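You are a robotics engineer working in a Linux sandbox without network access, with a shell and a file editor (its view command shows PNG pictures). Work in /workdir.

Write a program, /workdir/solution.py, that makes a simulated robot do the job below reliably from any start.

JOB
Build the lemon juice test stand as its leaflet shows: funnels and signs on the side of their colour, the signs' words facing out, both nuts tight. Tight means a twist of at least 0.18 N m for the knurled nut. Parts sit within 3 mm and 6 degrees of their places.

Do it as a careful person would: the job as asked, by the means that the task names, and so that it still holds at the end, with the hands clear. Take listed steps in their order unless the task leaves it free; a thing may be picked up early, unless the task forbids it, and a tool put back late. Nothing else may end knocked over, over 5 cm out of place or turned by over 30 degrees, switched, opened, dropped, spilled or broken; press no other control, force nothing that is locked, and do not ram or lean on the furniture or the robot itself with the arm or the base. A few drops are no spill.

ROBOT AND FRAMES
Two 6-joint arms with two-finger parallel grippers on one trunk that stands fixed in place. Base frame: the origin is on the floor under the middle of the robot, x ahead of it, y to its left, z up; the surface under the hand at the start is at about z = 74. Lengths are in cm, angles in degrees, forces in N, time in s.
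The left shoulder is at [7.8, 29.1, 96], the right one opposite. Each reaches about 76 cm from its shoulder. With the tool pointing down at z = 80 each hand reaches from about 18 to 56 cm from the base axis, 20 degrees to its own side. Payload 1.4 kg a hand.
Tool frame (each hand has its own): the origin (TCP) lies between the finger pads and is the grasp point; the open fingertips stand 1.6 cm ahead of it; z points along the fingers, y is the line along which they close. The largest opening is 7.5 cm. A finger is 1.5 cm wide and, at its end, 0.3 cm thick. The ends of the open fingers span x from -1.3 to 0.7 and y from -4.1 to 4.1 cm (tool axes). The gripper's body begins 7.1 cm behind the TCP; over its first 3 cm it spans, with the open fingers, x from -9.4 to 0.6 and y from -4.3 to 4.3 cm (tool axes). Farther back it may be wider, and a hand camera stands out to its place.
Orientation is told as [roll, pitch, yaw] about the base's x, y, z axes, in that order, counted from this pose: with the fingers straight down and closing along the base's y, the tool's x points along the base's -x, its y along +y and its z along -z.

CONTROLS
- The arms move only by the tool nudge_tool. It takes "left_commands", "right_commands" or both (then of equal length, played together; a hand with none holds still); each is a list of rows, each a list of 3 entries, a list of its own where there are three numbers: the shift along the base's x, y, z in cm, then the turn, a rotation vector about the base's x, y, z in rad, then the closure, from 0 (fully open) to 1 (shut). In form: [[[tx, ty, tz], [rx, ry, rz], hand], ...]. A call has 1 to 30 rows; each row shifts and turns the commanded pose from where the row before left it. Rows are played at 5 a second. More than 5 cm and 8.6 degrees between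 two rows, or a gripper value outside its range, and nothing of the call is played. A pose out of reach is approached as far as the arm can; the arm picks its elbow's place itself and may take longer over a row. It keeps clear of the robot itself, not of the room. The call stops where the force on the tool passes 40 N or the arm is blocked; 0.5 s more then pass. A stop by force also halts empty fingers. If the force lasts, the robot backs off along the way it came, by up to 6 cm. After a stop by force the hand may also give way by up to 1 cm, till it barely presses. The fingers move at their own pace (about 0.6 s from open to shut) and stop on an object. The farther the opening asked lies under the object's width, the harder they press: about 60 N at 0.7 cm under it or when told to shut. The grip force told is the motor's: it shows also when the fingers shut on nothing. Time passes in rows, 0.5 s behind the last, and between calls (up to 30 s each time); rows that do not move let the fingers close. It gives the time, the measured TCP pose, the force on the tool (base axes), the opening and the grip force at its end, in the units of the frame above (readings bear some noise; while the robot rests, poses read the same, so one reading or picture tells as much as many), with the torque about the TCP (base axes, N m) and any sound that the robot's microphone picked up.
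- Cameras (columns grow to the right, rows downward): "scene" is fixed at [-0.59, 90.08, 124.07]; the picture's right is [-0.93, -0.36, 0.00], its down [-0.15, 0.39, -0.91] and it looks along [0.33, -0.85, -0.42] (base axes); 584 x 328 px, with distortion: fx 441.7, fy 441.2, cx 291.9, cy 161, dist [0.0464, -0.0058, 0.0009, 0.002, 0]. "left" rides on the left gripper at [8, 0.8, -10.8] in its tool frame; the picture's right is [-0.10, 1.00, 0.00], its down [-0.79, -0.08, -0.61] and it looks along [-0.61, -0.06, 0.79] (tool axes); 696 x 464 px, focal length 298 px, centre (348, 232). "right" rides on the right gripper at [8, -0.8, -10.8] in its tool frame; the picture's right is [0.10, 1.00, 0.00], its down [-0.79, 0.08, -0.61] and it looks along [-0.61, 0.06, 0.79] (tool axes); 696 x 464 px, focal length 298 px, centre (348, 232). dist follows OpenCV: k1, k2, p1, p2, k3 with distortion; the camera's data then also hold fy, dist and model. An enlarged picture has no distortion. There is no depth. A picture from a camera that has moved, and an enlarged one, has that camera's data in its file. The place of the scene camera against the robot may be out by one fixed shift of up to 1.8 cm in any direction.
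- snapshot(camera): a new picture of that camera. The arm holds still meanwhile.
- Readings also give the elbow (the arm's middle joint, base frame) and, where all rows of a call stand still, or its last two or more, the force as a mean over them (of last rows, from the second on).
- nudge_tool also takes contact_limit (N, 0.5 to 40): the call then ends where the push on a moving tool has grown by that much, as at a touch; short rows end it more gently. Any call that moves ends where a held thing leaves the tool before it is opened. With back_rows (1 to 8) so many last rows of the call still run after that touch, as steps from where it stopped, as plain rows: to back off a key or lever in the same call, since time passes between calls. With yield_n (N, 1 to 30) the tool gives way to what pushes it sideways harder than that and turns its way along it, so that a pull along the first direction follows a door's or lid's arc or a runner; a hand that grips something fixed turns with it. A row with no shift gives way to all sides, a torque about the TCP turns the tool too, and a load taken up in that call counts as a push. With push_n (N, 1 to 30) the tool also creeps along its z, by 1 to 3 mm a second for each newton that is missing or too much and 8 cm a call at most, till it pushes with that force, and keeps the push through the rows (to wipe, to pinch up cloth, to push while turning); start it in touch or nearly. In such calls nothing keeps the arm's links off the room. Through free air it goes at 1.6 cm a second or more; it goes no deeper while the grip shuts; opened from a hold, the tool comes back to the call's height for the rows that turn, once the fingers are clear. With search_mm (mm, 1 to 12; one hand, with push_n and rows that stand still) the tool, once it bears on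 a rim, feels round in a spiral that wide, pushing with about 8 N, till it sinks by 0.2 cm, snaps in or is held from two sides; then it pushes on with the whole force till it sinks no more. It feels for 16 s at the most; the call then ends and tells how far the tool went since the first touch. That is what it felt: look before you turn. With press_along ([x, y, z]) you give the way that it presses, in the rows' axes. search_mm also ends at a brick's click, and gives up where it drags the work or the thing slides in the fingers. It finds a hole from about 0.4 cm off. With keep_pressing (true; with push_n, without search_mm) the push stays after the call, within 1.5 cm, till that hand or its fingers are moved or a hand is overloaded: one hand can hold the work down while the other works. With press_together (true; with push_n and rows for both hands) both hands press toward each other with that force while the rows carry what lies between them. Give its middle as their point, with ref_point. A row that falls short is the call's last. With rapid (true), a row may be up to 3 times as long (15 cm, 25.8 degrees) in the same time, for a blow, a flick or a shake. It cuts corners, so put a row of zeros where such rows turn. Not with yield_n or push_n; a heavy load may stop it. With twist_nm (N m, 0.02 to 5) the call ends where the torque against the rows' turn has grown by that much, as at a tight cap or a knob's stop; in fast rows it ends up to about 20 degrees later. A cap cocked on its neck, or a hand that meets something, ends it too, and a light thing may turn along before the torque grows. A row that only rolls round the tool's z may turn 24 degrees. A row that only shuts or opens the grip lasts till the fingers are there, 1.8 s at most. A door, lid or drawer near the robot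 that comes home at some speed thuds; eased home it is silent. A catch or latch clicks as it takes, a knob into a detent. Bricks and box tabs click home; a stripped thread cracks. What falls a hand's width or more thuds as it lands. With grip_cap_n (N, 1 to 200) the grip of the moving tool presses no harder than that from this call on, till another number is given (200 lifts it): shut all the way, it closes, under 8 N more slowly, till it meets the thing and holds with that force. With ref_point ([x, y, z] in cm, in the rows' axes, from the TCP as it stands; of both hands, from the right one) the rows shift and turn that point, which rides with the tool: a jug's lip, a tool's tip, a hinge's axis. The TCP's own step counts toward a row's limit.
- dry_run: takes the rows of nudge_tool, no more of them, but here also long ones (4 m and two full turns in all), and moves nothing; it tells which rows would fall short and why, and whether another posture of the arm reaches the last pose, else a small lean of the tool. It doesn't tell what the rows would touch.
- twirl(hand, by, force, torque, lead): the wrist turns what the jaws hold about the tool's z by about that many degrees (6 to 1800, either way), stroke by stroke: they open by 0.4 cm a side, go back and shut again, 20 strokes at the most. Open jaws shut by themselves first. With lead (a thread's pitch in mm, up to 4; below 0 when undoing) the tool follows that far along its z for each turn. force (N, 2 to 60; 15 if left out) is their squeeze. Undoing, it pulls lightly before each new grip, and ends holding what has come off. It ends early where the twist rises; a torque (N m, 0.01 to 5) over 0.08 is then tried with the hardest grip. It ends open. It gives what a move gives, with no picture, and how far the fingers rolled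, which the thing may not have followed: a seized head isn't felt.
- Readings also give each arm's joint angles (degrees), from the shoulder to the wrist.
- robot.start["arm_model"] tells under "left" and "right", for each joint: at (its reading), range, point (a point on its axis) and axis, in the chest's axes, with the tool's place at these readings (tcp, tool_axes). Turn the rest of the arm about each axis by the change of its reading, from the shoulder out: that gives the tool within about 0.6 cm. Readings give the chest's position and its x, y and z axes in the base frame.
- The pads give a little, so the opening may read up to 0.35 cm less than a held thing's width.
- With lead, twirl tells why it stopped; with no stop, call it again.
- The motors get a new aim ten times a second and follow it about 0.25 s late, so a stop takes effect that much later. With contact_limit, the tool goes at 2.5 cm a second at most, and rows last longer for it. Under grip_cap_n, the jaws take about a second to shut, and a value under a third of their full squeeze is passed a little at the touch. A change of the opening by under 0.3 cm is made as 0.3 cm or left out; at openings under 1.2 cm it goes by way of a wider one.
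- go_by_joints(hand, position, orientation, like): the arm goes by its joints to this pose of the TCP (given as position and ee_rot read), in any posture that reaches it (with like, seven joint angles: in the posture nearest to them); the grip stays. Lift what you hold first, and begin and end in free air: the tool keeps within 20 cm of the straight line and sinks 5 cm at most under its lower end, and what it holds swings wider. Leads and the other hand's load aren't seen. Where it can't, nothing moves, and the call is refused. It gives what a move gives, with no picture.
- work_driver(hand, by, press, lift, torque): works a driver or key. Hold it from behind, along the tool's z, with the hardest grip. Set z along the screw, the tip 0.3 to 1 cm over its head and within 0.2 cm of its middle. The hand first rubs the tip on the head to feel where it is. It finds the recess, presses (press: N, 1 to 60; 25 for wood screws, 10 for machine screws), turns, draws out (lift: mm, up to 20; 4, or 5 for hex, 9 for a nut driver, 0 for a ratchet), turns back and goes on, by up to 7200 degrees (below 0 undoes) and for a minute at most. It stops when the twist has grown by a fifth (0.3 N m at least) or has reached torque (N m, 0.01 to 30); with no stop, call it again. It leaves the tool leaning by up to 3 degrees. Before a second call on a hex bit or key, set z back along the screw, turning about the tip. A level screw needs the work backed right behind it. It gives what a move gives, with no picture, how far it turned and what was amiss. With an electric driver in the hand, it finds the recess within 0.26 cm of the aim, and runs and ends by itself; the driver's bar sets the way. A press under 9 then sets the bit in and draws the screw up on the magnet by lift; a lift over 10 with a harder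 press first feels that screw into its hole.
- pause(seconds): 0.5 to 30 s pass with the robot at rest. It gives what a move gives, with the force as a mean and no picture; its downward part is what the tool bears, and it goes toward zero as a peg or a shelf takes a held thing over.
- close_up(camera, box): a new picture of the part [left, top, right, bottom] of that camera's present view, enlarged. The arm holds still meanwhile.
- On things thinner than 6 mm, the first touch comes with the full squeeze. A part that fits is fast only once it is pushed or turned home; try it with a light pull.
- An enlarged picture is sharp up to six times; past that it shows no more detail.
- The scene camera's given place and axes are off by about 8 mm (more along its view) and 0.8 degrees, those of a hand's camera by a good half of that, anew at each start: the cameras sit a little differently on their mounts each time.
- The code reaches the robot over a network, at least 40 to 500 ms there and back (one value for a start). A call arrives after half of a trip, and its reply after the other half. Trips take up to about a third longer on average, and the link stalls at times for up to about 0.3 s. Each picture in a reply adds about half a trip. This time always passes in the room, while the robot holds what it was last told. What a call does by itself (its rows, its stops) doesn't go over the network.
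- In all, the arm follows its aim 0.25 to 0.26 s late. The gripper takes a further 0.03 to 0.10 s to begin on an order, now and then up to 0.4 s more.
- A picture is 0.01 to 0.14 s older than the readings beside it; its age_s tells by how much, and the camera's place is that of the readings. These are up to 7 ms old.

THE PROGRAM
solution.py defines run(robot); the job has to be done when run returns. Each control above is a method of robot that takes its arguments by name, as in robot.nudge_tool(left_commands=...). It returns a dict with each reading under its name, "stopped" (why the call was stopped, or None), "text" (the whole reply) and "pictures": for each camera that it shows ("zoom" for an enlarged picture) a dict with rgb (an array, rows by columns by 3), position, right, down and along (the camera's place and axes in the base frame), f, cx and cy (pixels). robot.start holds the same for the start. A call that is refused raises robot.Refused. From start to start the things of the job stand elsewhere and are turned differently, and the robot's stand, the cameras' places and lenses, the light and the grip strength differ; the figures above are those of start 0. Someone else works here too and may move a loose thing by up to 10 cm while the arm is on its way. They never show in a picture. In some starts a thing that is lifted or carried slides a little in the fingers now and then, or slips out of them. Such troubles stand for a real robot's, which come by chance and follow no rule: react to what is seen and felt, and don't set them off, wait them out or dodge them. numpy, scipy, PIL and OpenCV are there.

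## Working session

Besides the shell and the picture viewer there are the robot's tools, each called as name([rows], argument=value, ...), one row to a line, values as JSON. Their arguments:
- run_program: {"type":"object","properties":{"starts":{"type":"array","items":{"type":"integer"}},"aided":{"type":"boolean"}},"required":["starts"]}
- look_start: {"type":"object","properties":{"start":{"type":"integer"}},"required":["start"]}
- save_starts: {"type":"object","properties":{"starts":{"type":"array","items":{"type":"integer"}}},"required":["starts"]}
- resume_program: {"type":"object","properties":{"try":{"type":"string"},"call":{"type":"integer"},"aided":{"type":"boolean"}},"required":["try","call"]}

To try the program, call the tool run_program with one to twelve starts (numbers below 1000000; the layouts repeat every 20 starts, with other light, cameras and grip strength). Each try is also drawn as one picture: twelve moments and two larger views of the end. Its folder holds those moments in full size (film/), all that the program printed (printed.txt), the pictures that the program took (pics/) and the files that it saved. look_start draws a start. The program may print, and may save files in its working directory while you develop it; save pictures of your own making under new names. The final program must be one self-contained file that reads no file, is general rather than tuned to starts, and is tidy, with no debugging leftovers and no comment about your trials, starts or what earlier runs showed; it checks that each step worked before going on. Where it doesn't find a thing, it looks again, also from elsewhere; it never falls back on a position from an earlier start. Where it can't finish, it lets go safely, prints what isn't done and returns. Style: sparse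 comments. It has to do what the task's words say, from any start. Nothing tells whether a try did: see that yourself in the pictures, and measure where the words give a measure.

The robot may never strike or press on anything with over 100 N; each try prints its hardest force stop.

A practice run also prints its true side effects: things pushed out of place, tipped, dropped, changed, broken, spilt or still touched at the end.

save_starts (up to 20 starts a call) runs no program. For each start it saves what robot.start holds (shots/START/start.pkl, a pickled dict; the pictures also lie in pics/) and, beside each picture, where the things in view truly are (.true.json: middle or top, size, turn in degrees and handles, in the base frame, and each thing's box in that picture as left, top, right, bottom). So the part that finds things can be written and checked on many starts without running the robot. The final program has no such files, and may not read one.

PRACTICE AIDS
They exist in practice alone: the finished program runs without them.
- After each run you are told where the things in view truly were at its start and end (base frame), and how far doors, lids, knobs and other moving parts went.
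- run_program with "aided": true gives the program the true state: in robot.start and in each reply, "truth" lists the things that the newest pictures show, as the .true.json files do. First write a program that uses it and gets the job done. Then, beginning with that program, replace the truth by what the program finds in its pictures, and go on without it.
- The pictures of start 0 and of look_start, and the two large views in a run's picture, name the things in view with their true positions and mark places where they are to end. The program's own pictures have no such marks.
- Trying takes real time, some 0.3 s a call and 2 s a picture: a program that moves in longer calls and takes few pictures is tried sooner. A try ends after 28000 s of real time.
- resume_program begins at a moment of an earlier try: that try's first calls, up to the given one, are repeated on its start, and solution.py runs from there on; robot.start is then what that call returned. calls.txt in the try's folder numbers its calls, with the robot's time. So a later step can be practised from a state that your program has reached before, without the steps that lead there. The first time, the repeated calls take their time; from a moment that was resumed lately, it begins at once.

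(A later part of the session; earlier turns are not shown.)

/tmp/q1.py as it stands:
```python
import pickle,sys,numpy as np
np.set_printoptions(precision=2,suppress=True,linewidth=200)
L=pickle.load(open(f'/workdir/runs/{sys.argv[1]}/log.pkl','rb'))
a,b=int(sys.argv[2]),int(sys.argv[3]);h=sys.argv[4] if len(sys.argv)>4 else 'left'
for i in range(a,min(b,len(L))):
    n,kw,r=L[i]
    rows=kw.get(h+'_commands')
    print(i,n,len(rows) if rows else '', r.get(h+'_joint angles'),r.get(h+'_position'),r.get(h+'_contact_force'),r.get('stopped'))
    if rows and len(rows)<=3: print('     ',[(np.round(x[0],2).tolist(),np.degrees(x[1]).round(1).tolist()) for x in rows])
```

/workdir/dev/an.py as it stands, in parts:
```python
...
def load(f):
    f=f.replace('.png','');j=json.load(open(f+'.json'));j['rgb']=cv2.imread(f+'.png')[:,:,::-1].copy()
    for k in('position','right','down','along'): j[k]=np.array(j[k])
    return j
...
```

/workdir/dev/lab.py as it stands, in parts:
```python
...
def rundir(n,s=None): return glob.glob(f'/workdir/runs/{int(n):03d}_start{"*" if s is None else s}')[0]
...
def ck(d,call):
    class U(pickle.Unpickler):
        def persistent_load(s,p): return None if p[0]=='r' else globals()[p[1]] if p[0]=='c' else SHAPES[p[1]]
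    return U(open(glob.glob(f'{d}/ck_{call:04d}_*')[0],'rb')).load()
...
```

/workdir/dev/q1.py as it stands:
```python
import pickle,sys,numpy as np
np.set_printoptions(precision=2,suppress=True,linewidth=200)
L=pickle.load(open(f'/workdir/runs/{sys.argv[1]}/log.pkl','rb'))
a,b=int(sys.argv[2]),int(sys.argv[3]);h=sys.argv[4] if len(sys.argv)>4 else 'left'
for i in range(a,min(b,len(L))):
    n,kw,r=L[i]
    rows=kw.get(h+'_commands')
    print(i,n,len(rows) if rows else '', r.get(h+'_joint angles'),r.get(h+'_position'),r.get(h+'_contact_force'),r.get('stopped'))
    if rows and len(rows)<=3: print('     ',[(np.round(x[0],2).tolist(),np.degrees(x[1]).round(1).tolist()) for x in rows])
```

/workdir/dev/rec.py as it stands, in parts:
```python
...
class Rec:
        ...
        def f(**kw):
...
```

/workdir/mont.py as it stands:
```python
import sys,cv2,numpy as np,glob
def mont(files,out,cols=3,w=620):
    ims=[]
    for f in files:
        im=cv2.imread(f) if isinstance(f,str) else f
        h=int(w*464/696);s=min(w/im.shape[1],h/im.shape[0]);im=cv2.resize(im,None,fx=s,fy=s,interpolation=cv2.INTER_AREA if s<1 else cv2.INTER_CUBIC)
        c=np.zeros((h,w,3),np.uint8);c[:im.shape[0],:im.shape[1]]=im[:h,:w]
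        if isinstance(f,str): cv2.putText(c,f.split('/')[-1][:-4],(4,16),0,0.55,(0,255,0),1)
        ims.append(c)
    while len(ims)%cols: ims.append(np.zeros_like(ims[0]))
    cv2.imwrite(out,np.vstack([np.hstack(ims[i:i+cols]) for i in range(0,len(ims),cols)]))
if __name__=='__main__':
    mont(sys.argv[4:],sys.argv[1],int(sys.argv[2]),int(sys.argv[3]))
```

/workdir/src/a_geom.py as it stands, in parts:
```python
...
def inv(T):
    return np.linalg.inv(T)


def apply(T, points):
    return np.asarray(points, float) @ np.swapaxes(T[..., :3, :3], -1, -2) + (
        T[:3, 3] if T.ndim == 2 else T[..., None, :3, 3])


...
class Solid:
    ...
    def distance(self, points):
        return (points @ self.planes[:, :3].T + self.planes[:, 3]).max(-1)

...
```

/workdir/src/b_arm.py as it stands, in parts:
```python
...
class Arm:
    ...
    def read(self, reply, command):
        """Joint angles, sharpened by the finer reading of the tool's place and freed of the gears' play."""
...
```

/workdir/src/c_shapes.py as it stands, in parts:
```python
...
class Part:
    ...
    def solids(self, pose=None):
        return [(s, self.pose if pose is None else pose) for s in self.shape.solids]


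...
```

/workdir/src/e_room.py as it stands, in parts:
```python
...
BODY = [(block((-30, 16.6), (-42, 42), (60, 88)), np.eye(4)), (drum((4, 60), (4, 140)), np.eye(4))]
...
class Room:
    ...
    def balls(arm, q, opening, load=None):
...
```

```bash
cd /workdir && python3 /tmp/q1.py 044_start46 782 790 right | grep -v "^     " | cut -c1-150;python3 /tmp/q1.py 044_start60 803 811 right | grep -v "^     " | cut -c1-150; cat > dev/near.py <<'E'
"""which of the arm's balls is nearest to what: python3 dev/near.py RUN:START hand calls..."""
exec(open('/workdir/dev/lab.py').read())
d=rundir(*sys.argv[1].split(':'));L=pickle.load(open(d+'/log.pkl','rb'))
for c in map(int,sys.argv[3:]):
    n=max(k for k in (int(f.split('ck_')[1][:4]) for f in glob.glob(d+'/ck_*')) if k<=c);room=ck(d,n);arm=[a for a in room.arms if a.name==sys.argv[2]][0]
    while 'left_joint angles' not in L[c][2]: c-=1
    arm.read(L[c][2],None);C,R=room.balls(arm,arm.q[None],arm.width);out=[]
    for p in room.parts:
        g=np.min([s.distance(apply(inv(T),C[0]))-R for s,T in p.solids()],0);out.append((round(float(g.min()),2),p.name,int(g.argmin()),C[0,g.argmin()].round(1).tolist()))
    for s,T in room.fixtures+room.walls+BODY:
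        g=s.distance(apply(inv(T),C[0]))-R;out.append((round(float(g.min()),2),'fix',int(g.argmin()),C[0,g.argmin()].round(1).tolist()))
    print(c,arm.q.round(),sorted(out)[:3])
E
python3 dev/near.py 44:46 right 783 785; python3 dev/near.py 44:60 right 804 806; cat start0/pics/000_scene.json | head -c 900
```

```text
782 nudge_tool  [-16.4, -5.3, 0.0, 92.2, 80.7, 89.7, -16.1] [29.44, -38.06, 105.25] [2.5, -0.6, 0.4] None
783 nudge_tool 21 [31.3, 40.3, 0.0, 104.1, 60.8, 73.0, 34.9] [23.88, -10.59, 80.85] [-4.4, -2.9, 3.3] None
784 close_up  None None None None
785 nudge_tool 10 [32.9, 42.9, 0.0, 111.3, 50.7, 71.9, 38.0] [21.52, -10.77, 77.05] [0.8, -0.5, 2.3] None
786 nudge_tool 1 [32.9, 42.9, 0.0, 111.3, 50.6, 72.0, 38.0] [21.59, -10.72, 77.05] [1.0, -0.4, -1.2] None
787 nudge_tool 1 [32.9, 42.9, 0.0, 111.3, 50.6, 72.0, 38.0] [21.59, -10.71, 77.06] [1.2, 0.0, 0.1] None
788 close_up  None None None None
789 nudge_tool 9 [32.9, 35.7, 0.0, 110.4, 57.8, 72.0, 37.9] [21.82, -10.59, 81.41] [0.6, -0.8, -3.1] None
803 nudge_tool 30 [40.1, -0.2, 0.0, 118.8, 69.4, 124.5, 103.1] [28.18, -19.03, 92.52] [-1.7, -3.2, -1.1] None
804 nudge_tool 18 [41.0, 33.7, 0.0, 110.8, 39.4, 59.3, 74.5] [23.14, 1.0, 82.11] [-5.7, -4.8, 4.1] None
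805 close_up  None None None None
806 nudge_tool 11 [44.4, 40.7, 0.0, 112.8, 32.6, 58.2, 76.6] [20.52, 1.58, 77.72] [0.7, -0.7, 3.0] None
807 nudge_tool 1 [44.3, 40.6, 0.0, 112.8, 32.8, 58.2, 76.5] [20.58, 1.54, 77.8] [0.2, 0.6, -0.2] None
808 nudge_tool 3 [44.3, 40.6, 0.0, 112.8, 32.4, 58.2, 76.5] [20.62, 1.63, 77.76] [1.0, -0.3, -0.7] None
809 nudge_tool 1 [44.3, 40.6, 0.0, 112.8, 32.5, 58.2, 76.5] [20.6, 1.6, 77.76] [-0.4, 0.3, -0.7] None
810 close_up  None None None None
783 [ 31.  40. 104.  61. -17.  35.] [(1.79, 'red funnel', 5, [36.7, -12.4, 92.9]), (2.62, 'cone', 9, [24.0, -13.6, 79.0]), (3.07, 'sieve', 86, [36.8, -12.4, 93.2])]
785 [ 33.  43. 111.  51. -18.  38.] [(1.68, 'cone', 16, [23.9, -7.1, 75.5]), (1.78, 'red funnel', 1, [36.8, -11.1, 95.8]), (1.82, 'sieve', 1, [36.8, -11.1, 95.8])]
804 [ 41.  34. 111.  39. -31.  75.] [(1.01, 'red funnel', 60, [34.6, -2.9, 87.7]), (2.52, 'sieve', 5, [31.9, -6.5, 93.9]), (2.63, 'cone', 7, [19.4, -1.8, 80.2])]
806 [ 44.  41. 113.  33. -32.  77.] [(0.88, 'fix', 7, [16.8, -1.3, 76.1]), (1.62, 'red funnel', 1, [30.8, -4.6, 96.5]), (1.74, 'cone', 15, [18.5, -2.4, 75.8])]
{"position": [-0.59, 90.08, 124.07], "right": [-0.9331, -0.3597, 0.0], "down": [-0.1513, 0.3926, -0.9072], "along": [0.3263, -0.8465, -0.4207], "f": 441.7, "cx": 291.9, "cy": 161.0, "fy": 441.2, "dist": [0.0464, -0.0058, 0.0009, 0.002, 0], "model": "radial", "age_s": 0.058}
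```

```bash
cd /workdir && wc -l src/*.py && cat src/a_geom.py src/b_arm.py
```

```text
   160 src/a_geom.py
   311 src/b_arm.py
   215 src/c_shapes.py
   182 src/d_vision.py
   142 src/e_room.py
   104 src/f_calib.py
   260 src/g_find.py
   296 src/h_plan.py
    87 src/i_survey.py
   444 src/j_hands.py
   201 src/k_job.py
  2402 total
"""Builds the lemon juice test stand with two soft arms and their hand cameras.

Lengths are in cm and angles in degrees; poses are 4x4 matrices in the base frame.
"""
import collections
import contextlib
import itertools

import cv2
import numpy as np
from scipy import ndimage
from scipy.linalg import eigh
from scipy.optimize import least_squares
from scipy.spatial import ConvexHull
from scipy.spatial.transform import Rotation

TABLE = 74.0
X, Y, Z = 0, 1, 2


class Trouble(Exception):
    """A step did not work out."""


class NoWay(Trouble):
    """A move can't be made; the arm has not stirred."""


class Astray(Trouble):
    """A part has left the fingers, or is not where it was thought to be."""


class Unseen(Trouble):
    """What a part is to go into does not show where it should."""


class Lost(Exception):
    """A part is nowhere to be found."""


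# ---------------------------------------------------------------- geometry

def turn(axis, angle):
    a = np.radians(np.asarray(angle, float))
    T = np.tile(np.eye(4), a.shape + (1, 1))
    i, j = (axis + 1) % 3, (axis + 2) % 3
    T[..., i, i] = T[..., j, j] = np.cos(a)
    T[..., j, i], T[..., i, j] = np.sin(a), -np.sin(a)
    return T


def shift(x=0.0, y=0.0, z=0.0):
    p = np.stack(np.broadcast_arrays(x, y, z), -1)
    T = np.tile(np.eye(4), p.shape[:-1] + (1, 1))
    T[..., :3, 3] = p
    return T


def standing(x, y, z=TABLE, yaw=0.0):
    return shift(x, y, z) @ turn(Z, yaw)


def inv(T):
    return np.linalg.inv(T)


def apply(T, points):
    return np.asarray(points, float) @ np.swapaxes(T[..., :3, :3], -1, -2) + (
        T[:3, 3] if T.ndim == 2 else T[..., None, :3, 3])


def moved(T, step):
    """T shifted by step[:3] and turned about its own origin by step[3:], in base axes."""
    step = np.asarray(step, float)
    out = np.tile(T, step.shape[:-1] + (1, 1))
    out[..., :3, :3] = Rotation.from_rotvec(np.radians(step[..., 3:])).as_matrix() @ T[:3, :3]
    out[..., :3, 3] += step[..., :3]
    return out


def step_to(A, B):
    way = B[..., :3, 3] - A[..., :3, 3]
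    spin = Rotation.from_matrix((B[..., :3, :3] @ np.swapaxes(A[..., :3, :3], -1, -2)).reshape(-1, 3, 3))
    return np.concatenate([way, np.degrees(spin.as_rotvec()).reshape(way.shape)], -1)


def norm(v):
    return np.linalg.norm(v, axis=-1)


def wrap(angle, period=360.0):
    return (angle + period / 2) % period - period / 2


def yaw_of(T):
    return np.degrees(np.arctan2(T[..., 1, 0], T[..., 0, 0]))


def lean_of(T):
    return np.degrees(np.arccos(np.clip(T[..., 2, 2], -1, 1)))


def upright(T):
    return standing(*T[:3, 3], yaw_of(T))


def pointing(heading, tilt):
    """Tool pointing down, its tip swung forward by tilt along the heading."""
    return turn(Z, heading) @ turn(Y, 180 - np.asarray(tilt, float))


def ring(r, z, n=16, x=0.0, y=0.0):
    a = np.linspace(0, 2 * np.pi, n, endpoint=False)
    return np.stack([x + r * np.cos(a), y + r * np.sin(a), np.full(n, float(z))], 1)


class Solid:
    """A convex body, for hiding things from a camera and for keeping clear of."""

    def __init__(self, corners):
        self.corners = np.asarray(corners, float)
        hull = ConvexHull(self.corners)
        self.planes = np.unique(hull.equations.round(4), axis=0)
        self.middle = self.corners.mean(0)
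        self.radius = norm(self.corners - self.middle).max()

    def distance(self, points):
        return (points @ self.planes[:, :3].T + self.planes[:, 3]).max(-1)

    def gap(self, T, points, reach):
        """How far the points are from the body at the pose T, counted up to the reach."""
        near = norm(points - apply(T, self.middle)) < self.radius + reach
        gaps = np.full(near.shape, np.inf)
        gaps[near] = self.distance(apply(inv(T), points[near]))
        return np.minimum(gaps, reach)

    def hides(self, eye, points, slack):
        at_eye = self.planes[:, :3] @ eye + self.planes[:, 3] - slack
        rate = (points - eye) @ self.planes[:, :3].T
        t = -at_eye / np.where(np.abs(rate) < 1e-9, 1e-9, rate)
        enter = np.where(rate < 0, t, 0).max(-1)
        leave = np.where(rate >= 0, t, 1).min(-1)
        return enter < np.minimum(leave, 1)

    def skin(self, spacing):
        low, high = self.corners.min(0), self.corners.max(0)
        axes = [np.linspace(a, b, int((b - a) / spacing) + 2) for a, b in zip(low, high)]
        grid = np.stack(np.meshgrid(*axes), -1).reshape(-1, 3)
        d = self.distance(grid)
        return np.concatenate([grid[(d < 1e-3) & (d > -0.6 * spacing)], self.corners])


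def block(xs, ys, zs):
    return Solid(list(itertools.product(xs, ys, zs)))


def drum(*profile):
    return Solid(np.concatenate([ring(r, z) for r, z in profile]))


# ---------------------------------------------------------------- the arms

JOINT_LOW = np.array([-140, -85, 5, -87, -87, -117.0])
JOINT_HIGH = np.array([140, 115, 172, 87, 87, 117.0])
UPPER_ARM, FOREARM, FOREARM_BEND = 26.4, np.hypot(6, 24.5), np.degrees(np.arctan2(6, 24.5))
# With the elbow straighter than this, the joints' friction reads as a large force.
STRETCHED = 33
WRIST_TO_TCP = shift(4.4, 0, 16.63)
FULL_OPENING = 7.5
FRICTION = np.array([0.65, 0.5, 1.06, 1.15, 1.25, 1.0])
SWING_PLAY, GEAR_GIVE = 0.18, 0.06
STIFFNESS = np.array([80, 80, 80, 10, 10, 10.0])
PULSE_START, PULSE_SLOPE = 1.35, 1.8


def chain(side, q):
    """Frames of the elbow, the pitch joint, the wrist and the tool."""
    q = np.moveaxis(np.asarray(q, float), -1, 0)
    elbow = shift(6, 30 * side, 96) @ turn(Z, q[0]) @ shift(2) @ turn(Y, q[1]) @ shift(z=UPPER_ARM)
    pitch = elbow @ turn(Y, q[2]) @ shift(-6, 0, 24.5)
    wrist = pitch @ turn(Y, q[3]) @ shift(z=7.4) @ turn(X, q[4])
    return elbow, pitch, wrist, wrist @ turn(Z, q[5]) @ WRIST_TO_TCP


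def forward(side, q):
    return chain(side, q)[-1]


def inverse(side, T):
    """Joint angles for a tool pose; NaN where it is out of reach."""
    w = (T @ inv(WRIST_TO_TCP))[..., :3, 3] - [6, 30 * side, 96]
    swing = np.degrees(np.arctan2(w[..., 1], w[..., 0]))
    M = turn(Z, -swing) @ T
    pitch = np.degrees(np.arctan2(M[..., 0, 2], M[..., 2, 2])) % 360
    lean = np.degrees(np.arcsin(np.clip(-M[..., 1, 2], -1, 1)))
    roll = yaw_of(turn(X, -lean) @ turn(Y, -pitch) @ M)
    x = np.hypot(w[..., 0], w[..., 1]) - 2 - 7.4 * np.sin(np.radians(pitch))
    z = w[..., 2] - 7.4 * np.cos(np.radians(pitch))
    c = (x * x + z * z - UPPER_ARM ** 2 - FOREARM ** 2) / (2 * UPPER_ARM * FOREARM)
    e = np.arccos(np.where(np.abs(c) <= 1, c, np.nan))
    shoulder = np.degrees(np.arctan2(x, z) - np.arctan2(FOREARM * np.sin(e), UPPER_ARM + FOREARM * np.cos(e)))
    elbow = np.degrees(e) + FOREARM_BEND
    return np.stack([swing, shoulder, elbow, pitch - shoulder - elbow, lean, roll], -1)


def jacobian(side, q, point=np.eye(4)):
    return step_to(forward(side, q) @ point, forward(side, q + 0.01 * np.eye(6)) @ point).T / 0.01


def leeway(q):
    """Degrees left to the nearest joint limit, or to the stretched elbow."""
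    room = np.minimum(q - JOINT_LOW, JOINT_HIGH - q).min(-1)
    return np.nan_to_num(np.minimum(room, (q[..., 2] - STRETCHED) / 2), nan=-99.0)


def loading(q):
    """Friction and sag of each joint as angles; both grow with the weight that it bears."""
    a = np.radians(np.cumsum(q[1:4]))
    wrist = (0.089 + 0.067 * np.cos(np.radians(q[4]))) * np.sin(a[2])
    elbow = wrist + 0.55 * np.sin(a[1] - 0.24)
    shoulder = elbow + 0.9 * np.sin(a[0])
    return FRICTION + [0, 1.25 * abs(shoulder), 0, 4 * abs(wrist), 0, 0], np.array([0, -0.35 * shoulder, -0.3 * elbow, 0, 0, 0])


def nominal_mount(side):
    """The hand camera's pose in its tool frame."""
    T = shift(8.0, 0.77 * side, -10.77)
    axes = [[-0.0972 * side, 0.9953, -0.001], [-0.7866, -0.077 * side, -0.6126], [-0.6098, -0.0596 * side, 0.7903]]
    T[:3, :3] = Rotation.from_matrix(np.transpose(axes)).as_matrix()
    return T


def paces(count, ramp=5):
    """Steps, as shares of the top speed, that ease in and out."""
    k = np.arange(count) + 0.5
    return np.minimum(1, np.minimum(k, count - k) / ramp)


class Arm:
    """One arm: its readings, its calibration and moves that allow for the joints' friction."""

    def __init__(self, robot, name):
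        self.robot, self.name = robot, name
        self.side = 1 if name == "left" else -1
        self.mount = nominal_mount(self.side)
        self.errors = np.zeros(15)
        self.gain, self.bias = np.ones(6), np.zeros(6)
        self.threshold = np.full((2, 6), PULSE_START)
        self.load = self.grasp = self.mate = None
        self.read(robot.start, None)
        self.opening = FULL_OPENING

    def pose_read(self):
        T = shift(*self.reading[0])
        T[:3, :3] = Rotation.from_euler("xyz", self.reading[1], degrees=True).as_matrix()
        return T @ turn(Y, 180)

    def read(self, reply, command):
        """Joint angles, sharpened by the finer reading of the tool's place and freed of the gears' play."""
        j, s = reply[self.name + "_joint angles"], -self.side
        q = np.array([s * j[0], j[1], j[3], j[4], s * (j[5] - 90), s * j[6]])
        self.reading = reply[self.name + "_position"], reply[self.name + "_ee_rot"]
        weight = 1 / np.array([0.012] * 3 + [0.04] * 3)
        A = np.vstack([jacobian(self.side, q) * weight[:, None], np.eye(6) / 0.035])
        b = np.r_[step_to(forward(self.side, q), self.pose_read()) * weight, np.zeros(6)]
        q = q + np.linalg.lstsq(A, b, rcond=None)[0]
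        self.command = q if command is None else command
        strain = self.command - q - loading(q)[1]
        self.q = q - np.r_[np.clip(2 * strain[0], -SWING_PLAY, SWING_PLAY), GEAR_GIVE * strain[1:]]
        self.width = reply[self.name + "_grip_width"]

    def tool_at(self, q, errors=None):
        """errors: six joint offsets, the shift of the arm's foot, six for the camera's mount."""
        errors = self.errors if errors is None else errors
        return shift(*errors[6:9]) @ forward(self.side, q + errors[:6])

    def camera_mount(self, errors=None):
        return moved(self.mount, (self.errors if errors is None else errors)[9:])

    def joints(self, T):
        return inverse(self.side, shift(*-self.errors[6:9]) @ T) - self.errors[:6]

    @property
    def friction(self):
        return self.gain * loading(self.q)[0]

    @property
    def sag(self):
        return self.bias + loading(self.q)[1]

    @property
    def rest(self):
        """A command that strains nothing but keeps the swing joint's play taken up."""
        return self.q + self.sag + np.eye(6)[0] * np.copysign(0.65 * self.friction[0], self.command[0] - self.q[0])

    @property
    def tool(self):
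        return self.tool_at(self.q)

    def rows(self, commands):
        commands = np.vstack([self.command, commands])
        commands[1:] = np.clip(commands[1:], JOINT_LOW, JOINT_HIGH)
        commands[1:, 2] = np.maximum(commands[1:, 2], FOREARM_BEND + 2)
        T = forward(self.side, commands)
        self.command = commands[-1]
        closure = float(np.clip(1 - self.opening / FULL_OPENING, 0, 1))
        return [[d[:3].tolist(), np.radians(d[3:]).tolist(), closure] for d in step_to(T[:-1], T[1:])]

    def send(self, commands, **options):
        return send({self: commands}, **options)

    def with_lead(self, path):
        """Commands that run ahead of each joint by as much as its friction holds it back."""
        commands, last, way = [], self.q.copy(), np.zeros(6)
        lead = self.command - self.q
        way[0] = np.copysign(0.65, lead[0])
        for q in path:
            going = np.abs(q - last) > 0.12
            way = np.where(going, np.sign(q - last), way)
            last = np.where(going, q, last)
            friction, sag = loading(q)
            lead = lead + np.clip(self.bias + sag + way * self.gain * friction - lead, -1.6, 1.6)
            commands.append(q + lead)
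        self.way = way
        return np.array(commands)

    def learn(self, travelled):
        clear = np.abs(travelled) > 0.6
        miss = np.clip(self.command - self.q - self.way * self.friction - self.sag, -0.4, 0.4) * clear
        self.bias[1:] = np.clip(self.bias + 0.15 * miss, -0.4, 0.4)[1:]
        self.gain = np.clip(self.gain + 0.15 * miss * self.way, 0.6, 1.5)

    def timed(self, corners, speed):
        """Rows along a joint path, easing in and out; speed is the top step in cm a row."""
        corners = np.vstack([self.q, corners])
        fine = np.concatenate([np.linspace(a, b, 6)[1:] for a, b in zip(corners[:-1], corners[1:])])
        fine = np.vstack([self.q, fine])
        T = forward(self.side, fine)
        d = step_to(T[:-1], T[1:])
        length = np.maximum.reduce([norm(d[:, :3]), 0.65 * norm(d[:, 3:]), 0.5 * np.abs(np.diff(fine, axis=0)).max(1)])
        s = np.r_[0, np.cumsum(length + 1e-6)]
        calls = int(s[-1] / (25 * speed)) + 1
        count = next(n for n in range(4, 31) if paces(n).sum() * speed * calls >= s[-1])
        t = np.cumsum(np.tile(paces(count), calls))
        t *= s[-1] / t[-1]
        return np.stack([np.interp(t, s, fine[:, j]) for j in range(6)], 1)

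    def follow(self, corners, speed=3.2, free=True, **options):
        start = self.q
        for _ in range(2):
            path = self.timed(corners, speed)
            before = path[max(0, len(path) - 5)] if len(path) > 5 else self.q.copy()
            reply = self.send(self.with_lead(path), **options)
            # Taking up the joints' friction at the start can pass for a blocked arm.
            if "blocked" not in (reply["stopped"] or "") or np.abs(self.q - start).max() > 3:
                break
        if free and not reply["stopped"]:
            self.learn(path[-1] - before)
        return reply

    def straight(self, A, B):
        d = step_to(A, B)
        n = int(max(norm(d[:3]), 0.3 * norm(d[3:])) / 1.0) + 1
        return self.joints(moved(A, np.linspace(0, 1, n + 1)[1:, None] * d))

    def line(self, T, speed=1.2, **options):
        path = self.straight(self.tool, T)
        if not np.isfinite(path).all():
            raise NoWay("a pose is out of reach")
        return self.follow(path, speed, **options)

    def pulse(self, step):
        """Jerks each joint of the wrist just hard enough to slip by its small step."""
        way, before = np.sign(step), self.q.copy()
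        rest = np.where(way, self.rest + step / 2, self.command)
        which = (way > 0).astype(int), np.arange(6)
        self.send([rest, rest + way * self.threshold[which] * self.friction + PULSE_SLOPE * step, rest])
        made = way * (self.q - before)
        short = np.clip(PULSE_SLOPE * (np.abs(step) - made), -0.5, 0.5) + 0.1 * (made < 0.02)
        self.threshold[which] = np.clip(self.threshold[which] + 0.45 * short * np.abs(way), 0.6, 2.4)

    def steps_to(self, goal, point, tolerance, radius):
        """Steps of the shoulder and the wrist that bring a point riding with the tool to the goal."""
        weight = 1 / np.array([tolerance, tolerance, 0.01, 2.0, 2.0, min(3.0, np.degrees(tolerance / radius))])
        J = jacobian(self.side, self.q, point) * weight[:, None]
        miss = step_to(self.tool @ point, goal) * weight
        options = []
        for wrist in itertools.product((0, 1), repeat=3):
            A = J * (0, 1, 0, *wrist)
            step = np.linalg.solve(A.T @ A + 0.01 * np.eye(6), A.T @ miss)
            options.append((norm(miss - A @ step) ** 2 + 1.0 * sum(wrist), step))
        return min(options, key=lambda option: option[0])[1]

    def trim(self, goal, point, tolerance=0.035, tries=7, radius=3.0):
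        """Sets the wrist so that the shoulder alone would bring the point to the goal."""
        self.relax()
        self.threshold += 0.2 * (PULSE_START - self.threshold)
        for _ in range(tries):
            step = self.steps_to(goal, point, tolerance, radius) * [0, 0, 0, 1, 1, 1]
            if not step.any():
                break
            self.pulse(np.clip(step, -0.9, 0.9))
        say('     trim', _, step_to(self.tool @ point, goal)) #dev

    def sink(self, depth, point):
        """Lowers by the shoulder alone; with the other joints at rest, friction can't bend the path."""
        angle = -depth / jacobian(self.side, self.q, point)[2, 1]
        lead = self.q[1] + self.sag[1] + np.sign(angle) * self.friction[1]
        commands = np.tile(self.command, (5, 1))
        commands[:, 1] = lead + angle * np.linspace(0, 1, 5)
        return self.send(commands)

    def bracing(self, force, point, q=None):
        """How far the joints must be commanded past their place for a point of the tool to exert a force."""
        J = jacobian(self.side, self.q if q is None else q, point)
        return np.degrees(np.degrees(J[:3]).T @ force / 100 / STIFFNESS)

    def wiggle(self, force, point, rows=8, strength=1.3):
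        """Presses down while the wrist shakes off its friction."""
        push = self.bracing(np.array([0, 0, -force]), point)
        push[1:3] += np.sign(push[1:3]) * self.friction[1:3]
        k = np.arange(rows)[:, None]
        shake = np.hstack([np.zeros((rows, 3)), np.cos(k * np.pi / 2 + np.array([0, 1, 0.5]) * np.pi / 2)])
        fade = np.minimum(1, (rows - 1 - k) / 2)
        return self.send(self.rest + push * np.minimum(1, (k + 1) / 3) + strength * fade * shake * self.friction)

    def relax(self):
        return self.send([self.rest])

    def reset(self):
        """Commands the pose that the tool has, after the robot has changed the command by itself."""
        place, turned_to = self.reading
        command = inverse(self.side, self.pose_read())
        try:
            self.read(self.robot.go_by_joints(hand=self.name, position=place, orientation=turned_to), command)
        except self.robot.Refused:
            self.command = command

    def grip(self, opening, force=None):
        self.opening = opening
        return self.send([self.command], **({} if force is None else {"grip_cap_n": force}))


def send(commands, **options):
    """Plays joint commands on one arm or both; a stop leaves each arm commanded where it stands."""
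    arms, count = list(commands), max(len(c) for c in commands.values())
    paths = np.array([np.vstack([arm.command, c, np.tile(c[-1], (count - len(c), 1))]) for arm, c in commands.items()])
    tools = forward(1, paths)
    steps = step_to(tools[:, :-1], tools[:, 1:])
    pieces = np.maximum(norm(steps[..., :3]) / 4.7, norm(steps[..., 3:]) / 8.2).max(0).astype(int) + 1
    paths = np.concatenate([np.linspace(paths[:, i], paths[:, i + 1], n + 1, axis=1)[:, 1:] for i, n in enumerate(pieces)], 1)
    for start in range(0, paths.shape[1], 30):
        rows = {arm.name + "_commands": arm.rows(path[start:start + 30]) for arm, path in zip(arms, paths)}
        reply = arms[0].robot.nudge_tool(**rows, **options)
        for arm in (arms[0], arms[0].mate):
            arm.read(reply, None if reply["stopped"] else arm.command)
        short = "out of reach" in reply["text"]
        if short or reply["stopped"]:
            say('   RESET', [t for t in reply['text'].split('\n') if 'out of reach' in t]) #dev
            for arm in (arms[0], arms[0].mate) if reply["stopped"] else arms:
                arm.reset()
        for arm in (arms[0], arms[0].mate):
            if arm.load and ("left the tool" in (reply["stopped"] or "") or arm.width < 0.3 * arm.grasp.width):
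                part, held = arm.load
                part.pose, arm.load = arm.tool @ held, None
                say('    DROP', part.name, part.pose[:3, 3]); truth(part.kind) #dev
                raise Astray(f"the {part.name} has slipped out")
        if short or reply["stopped"]:
            break
    return reply
```

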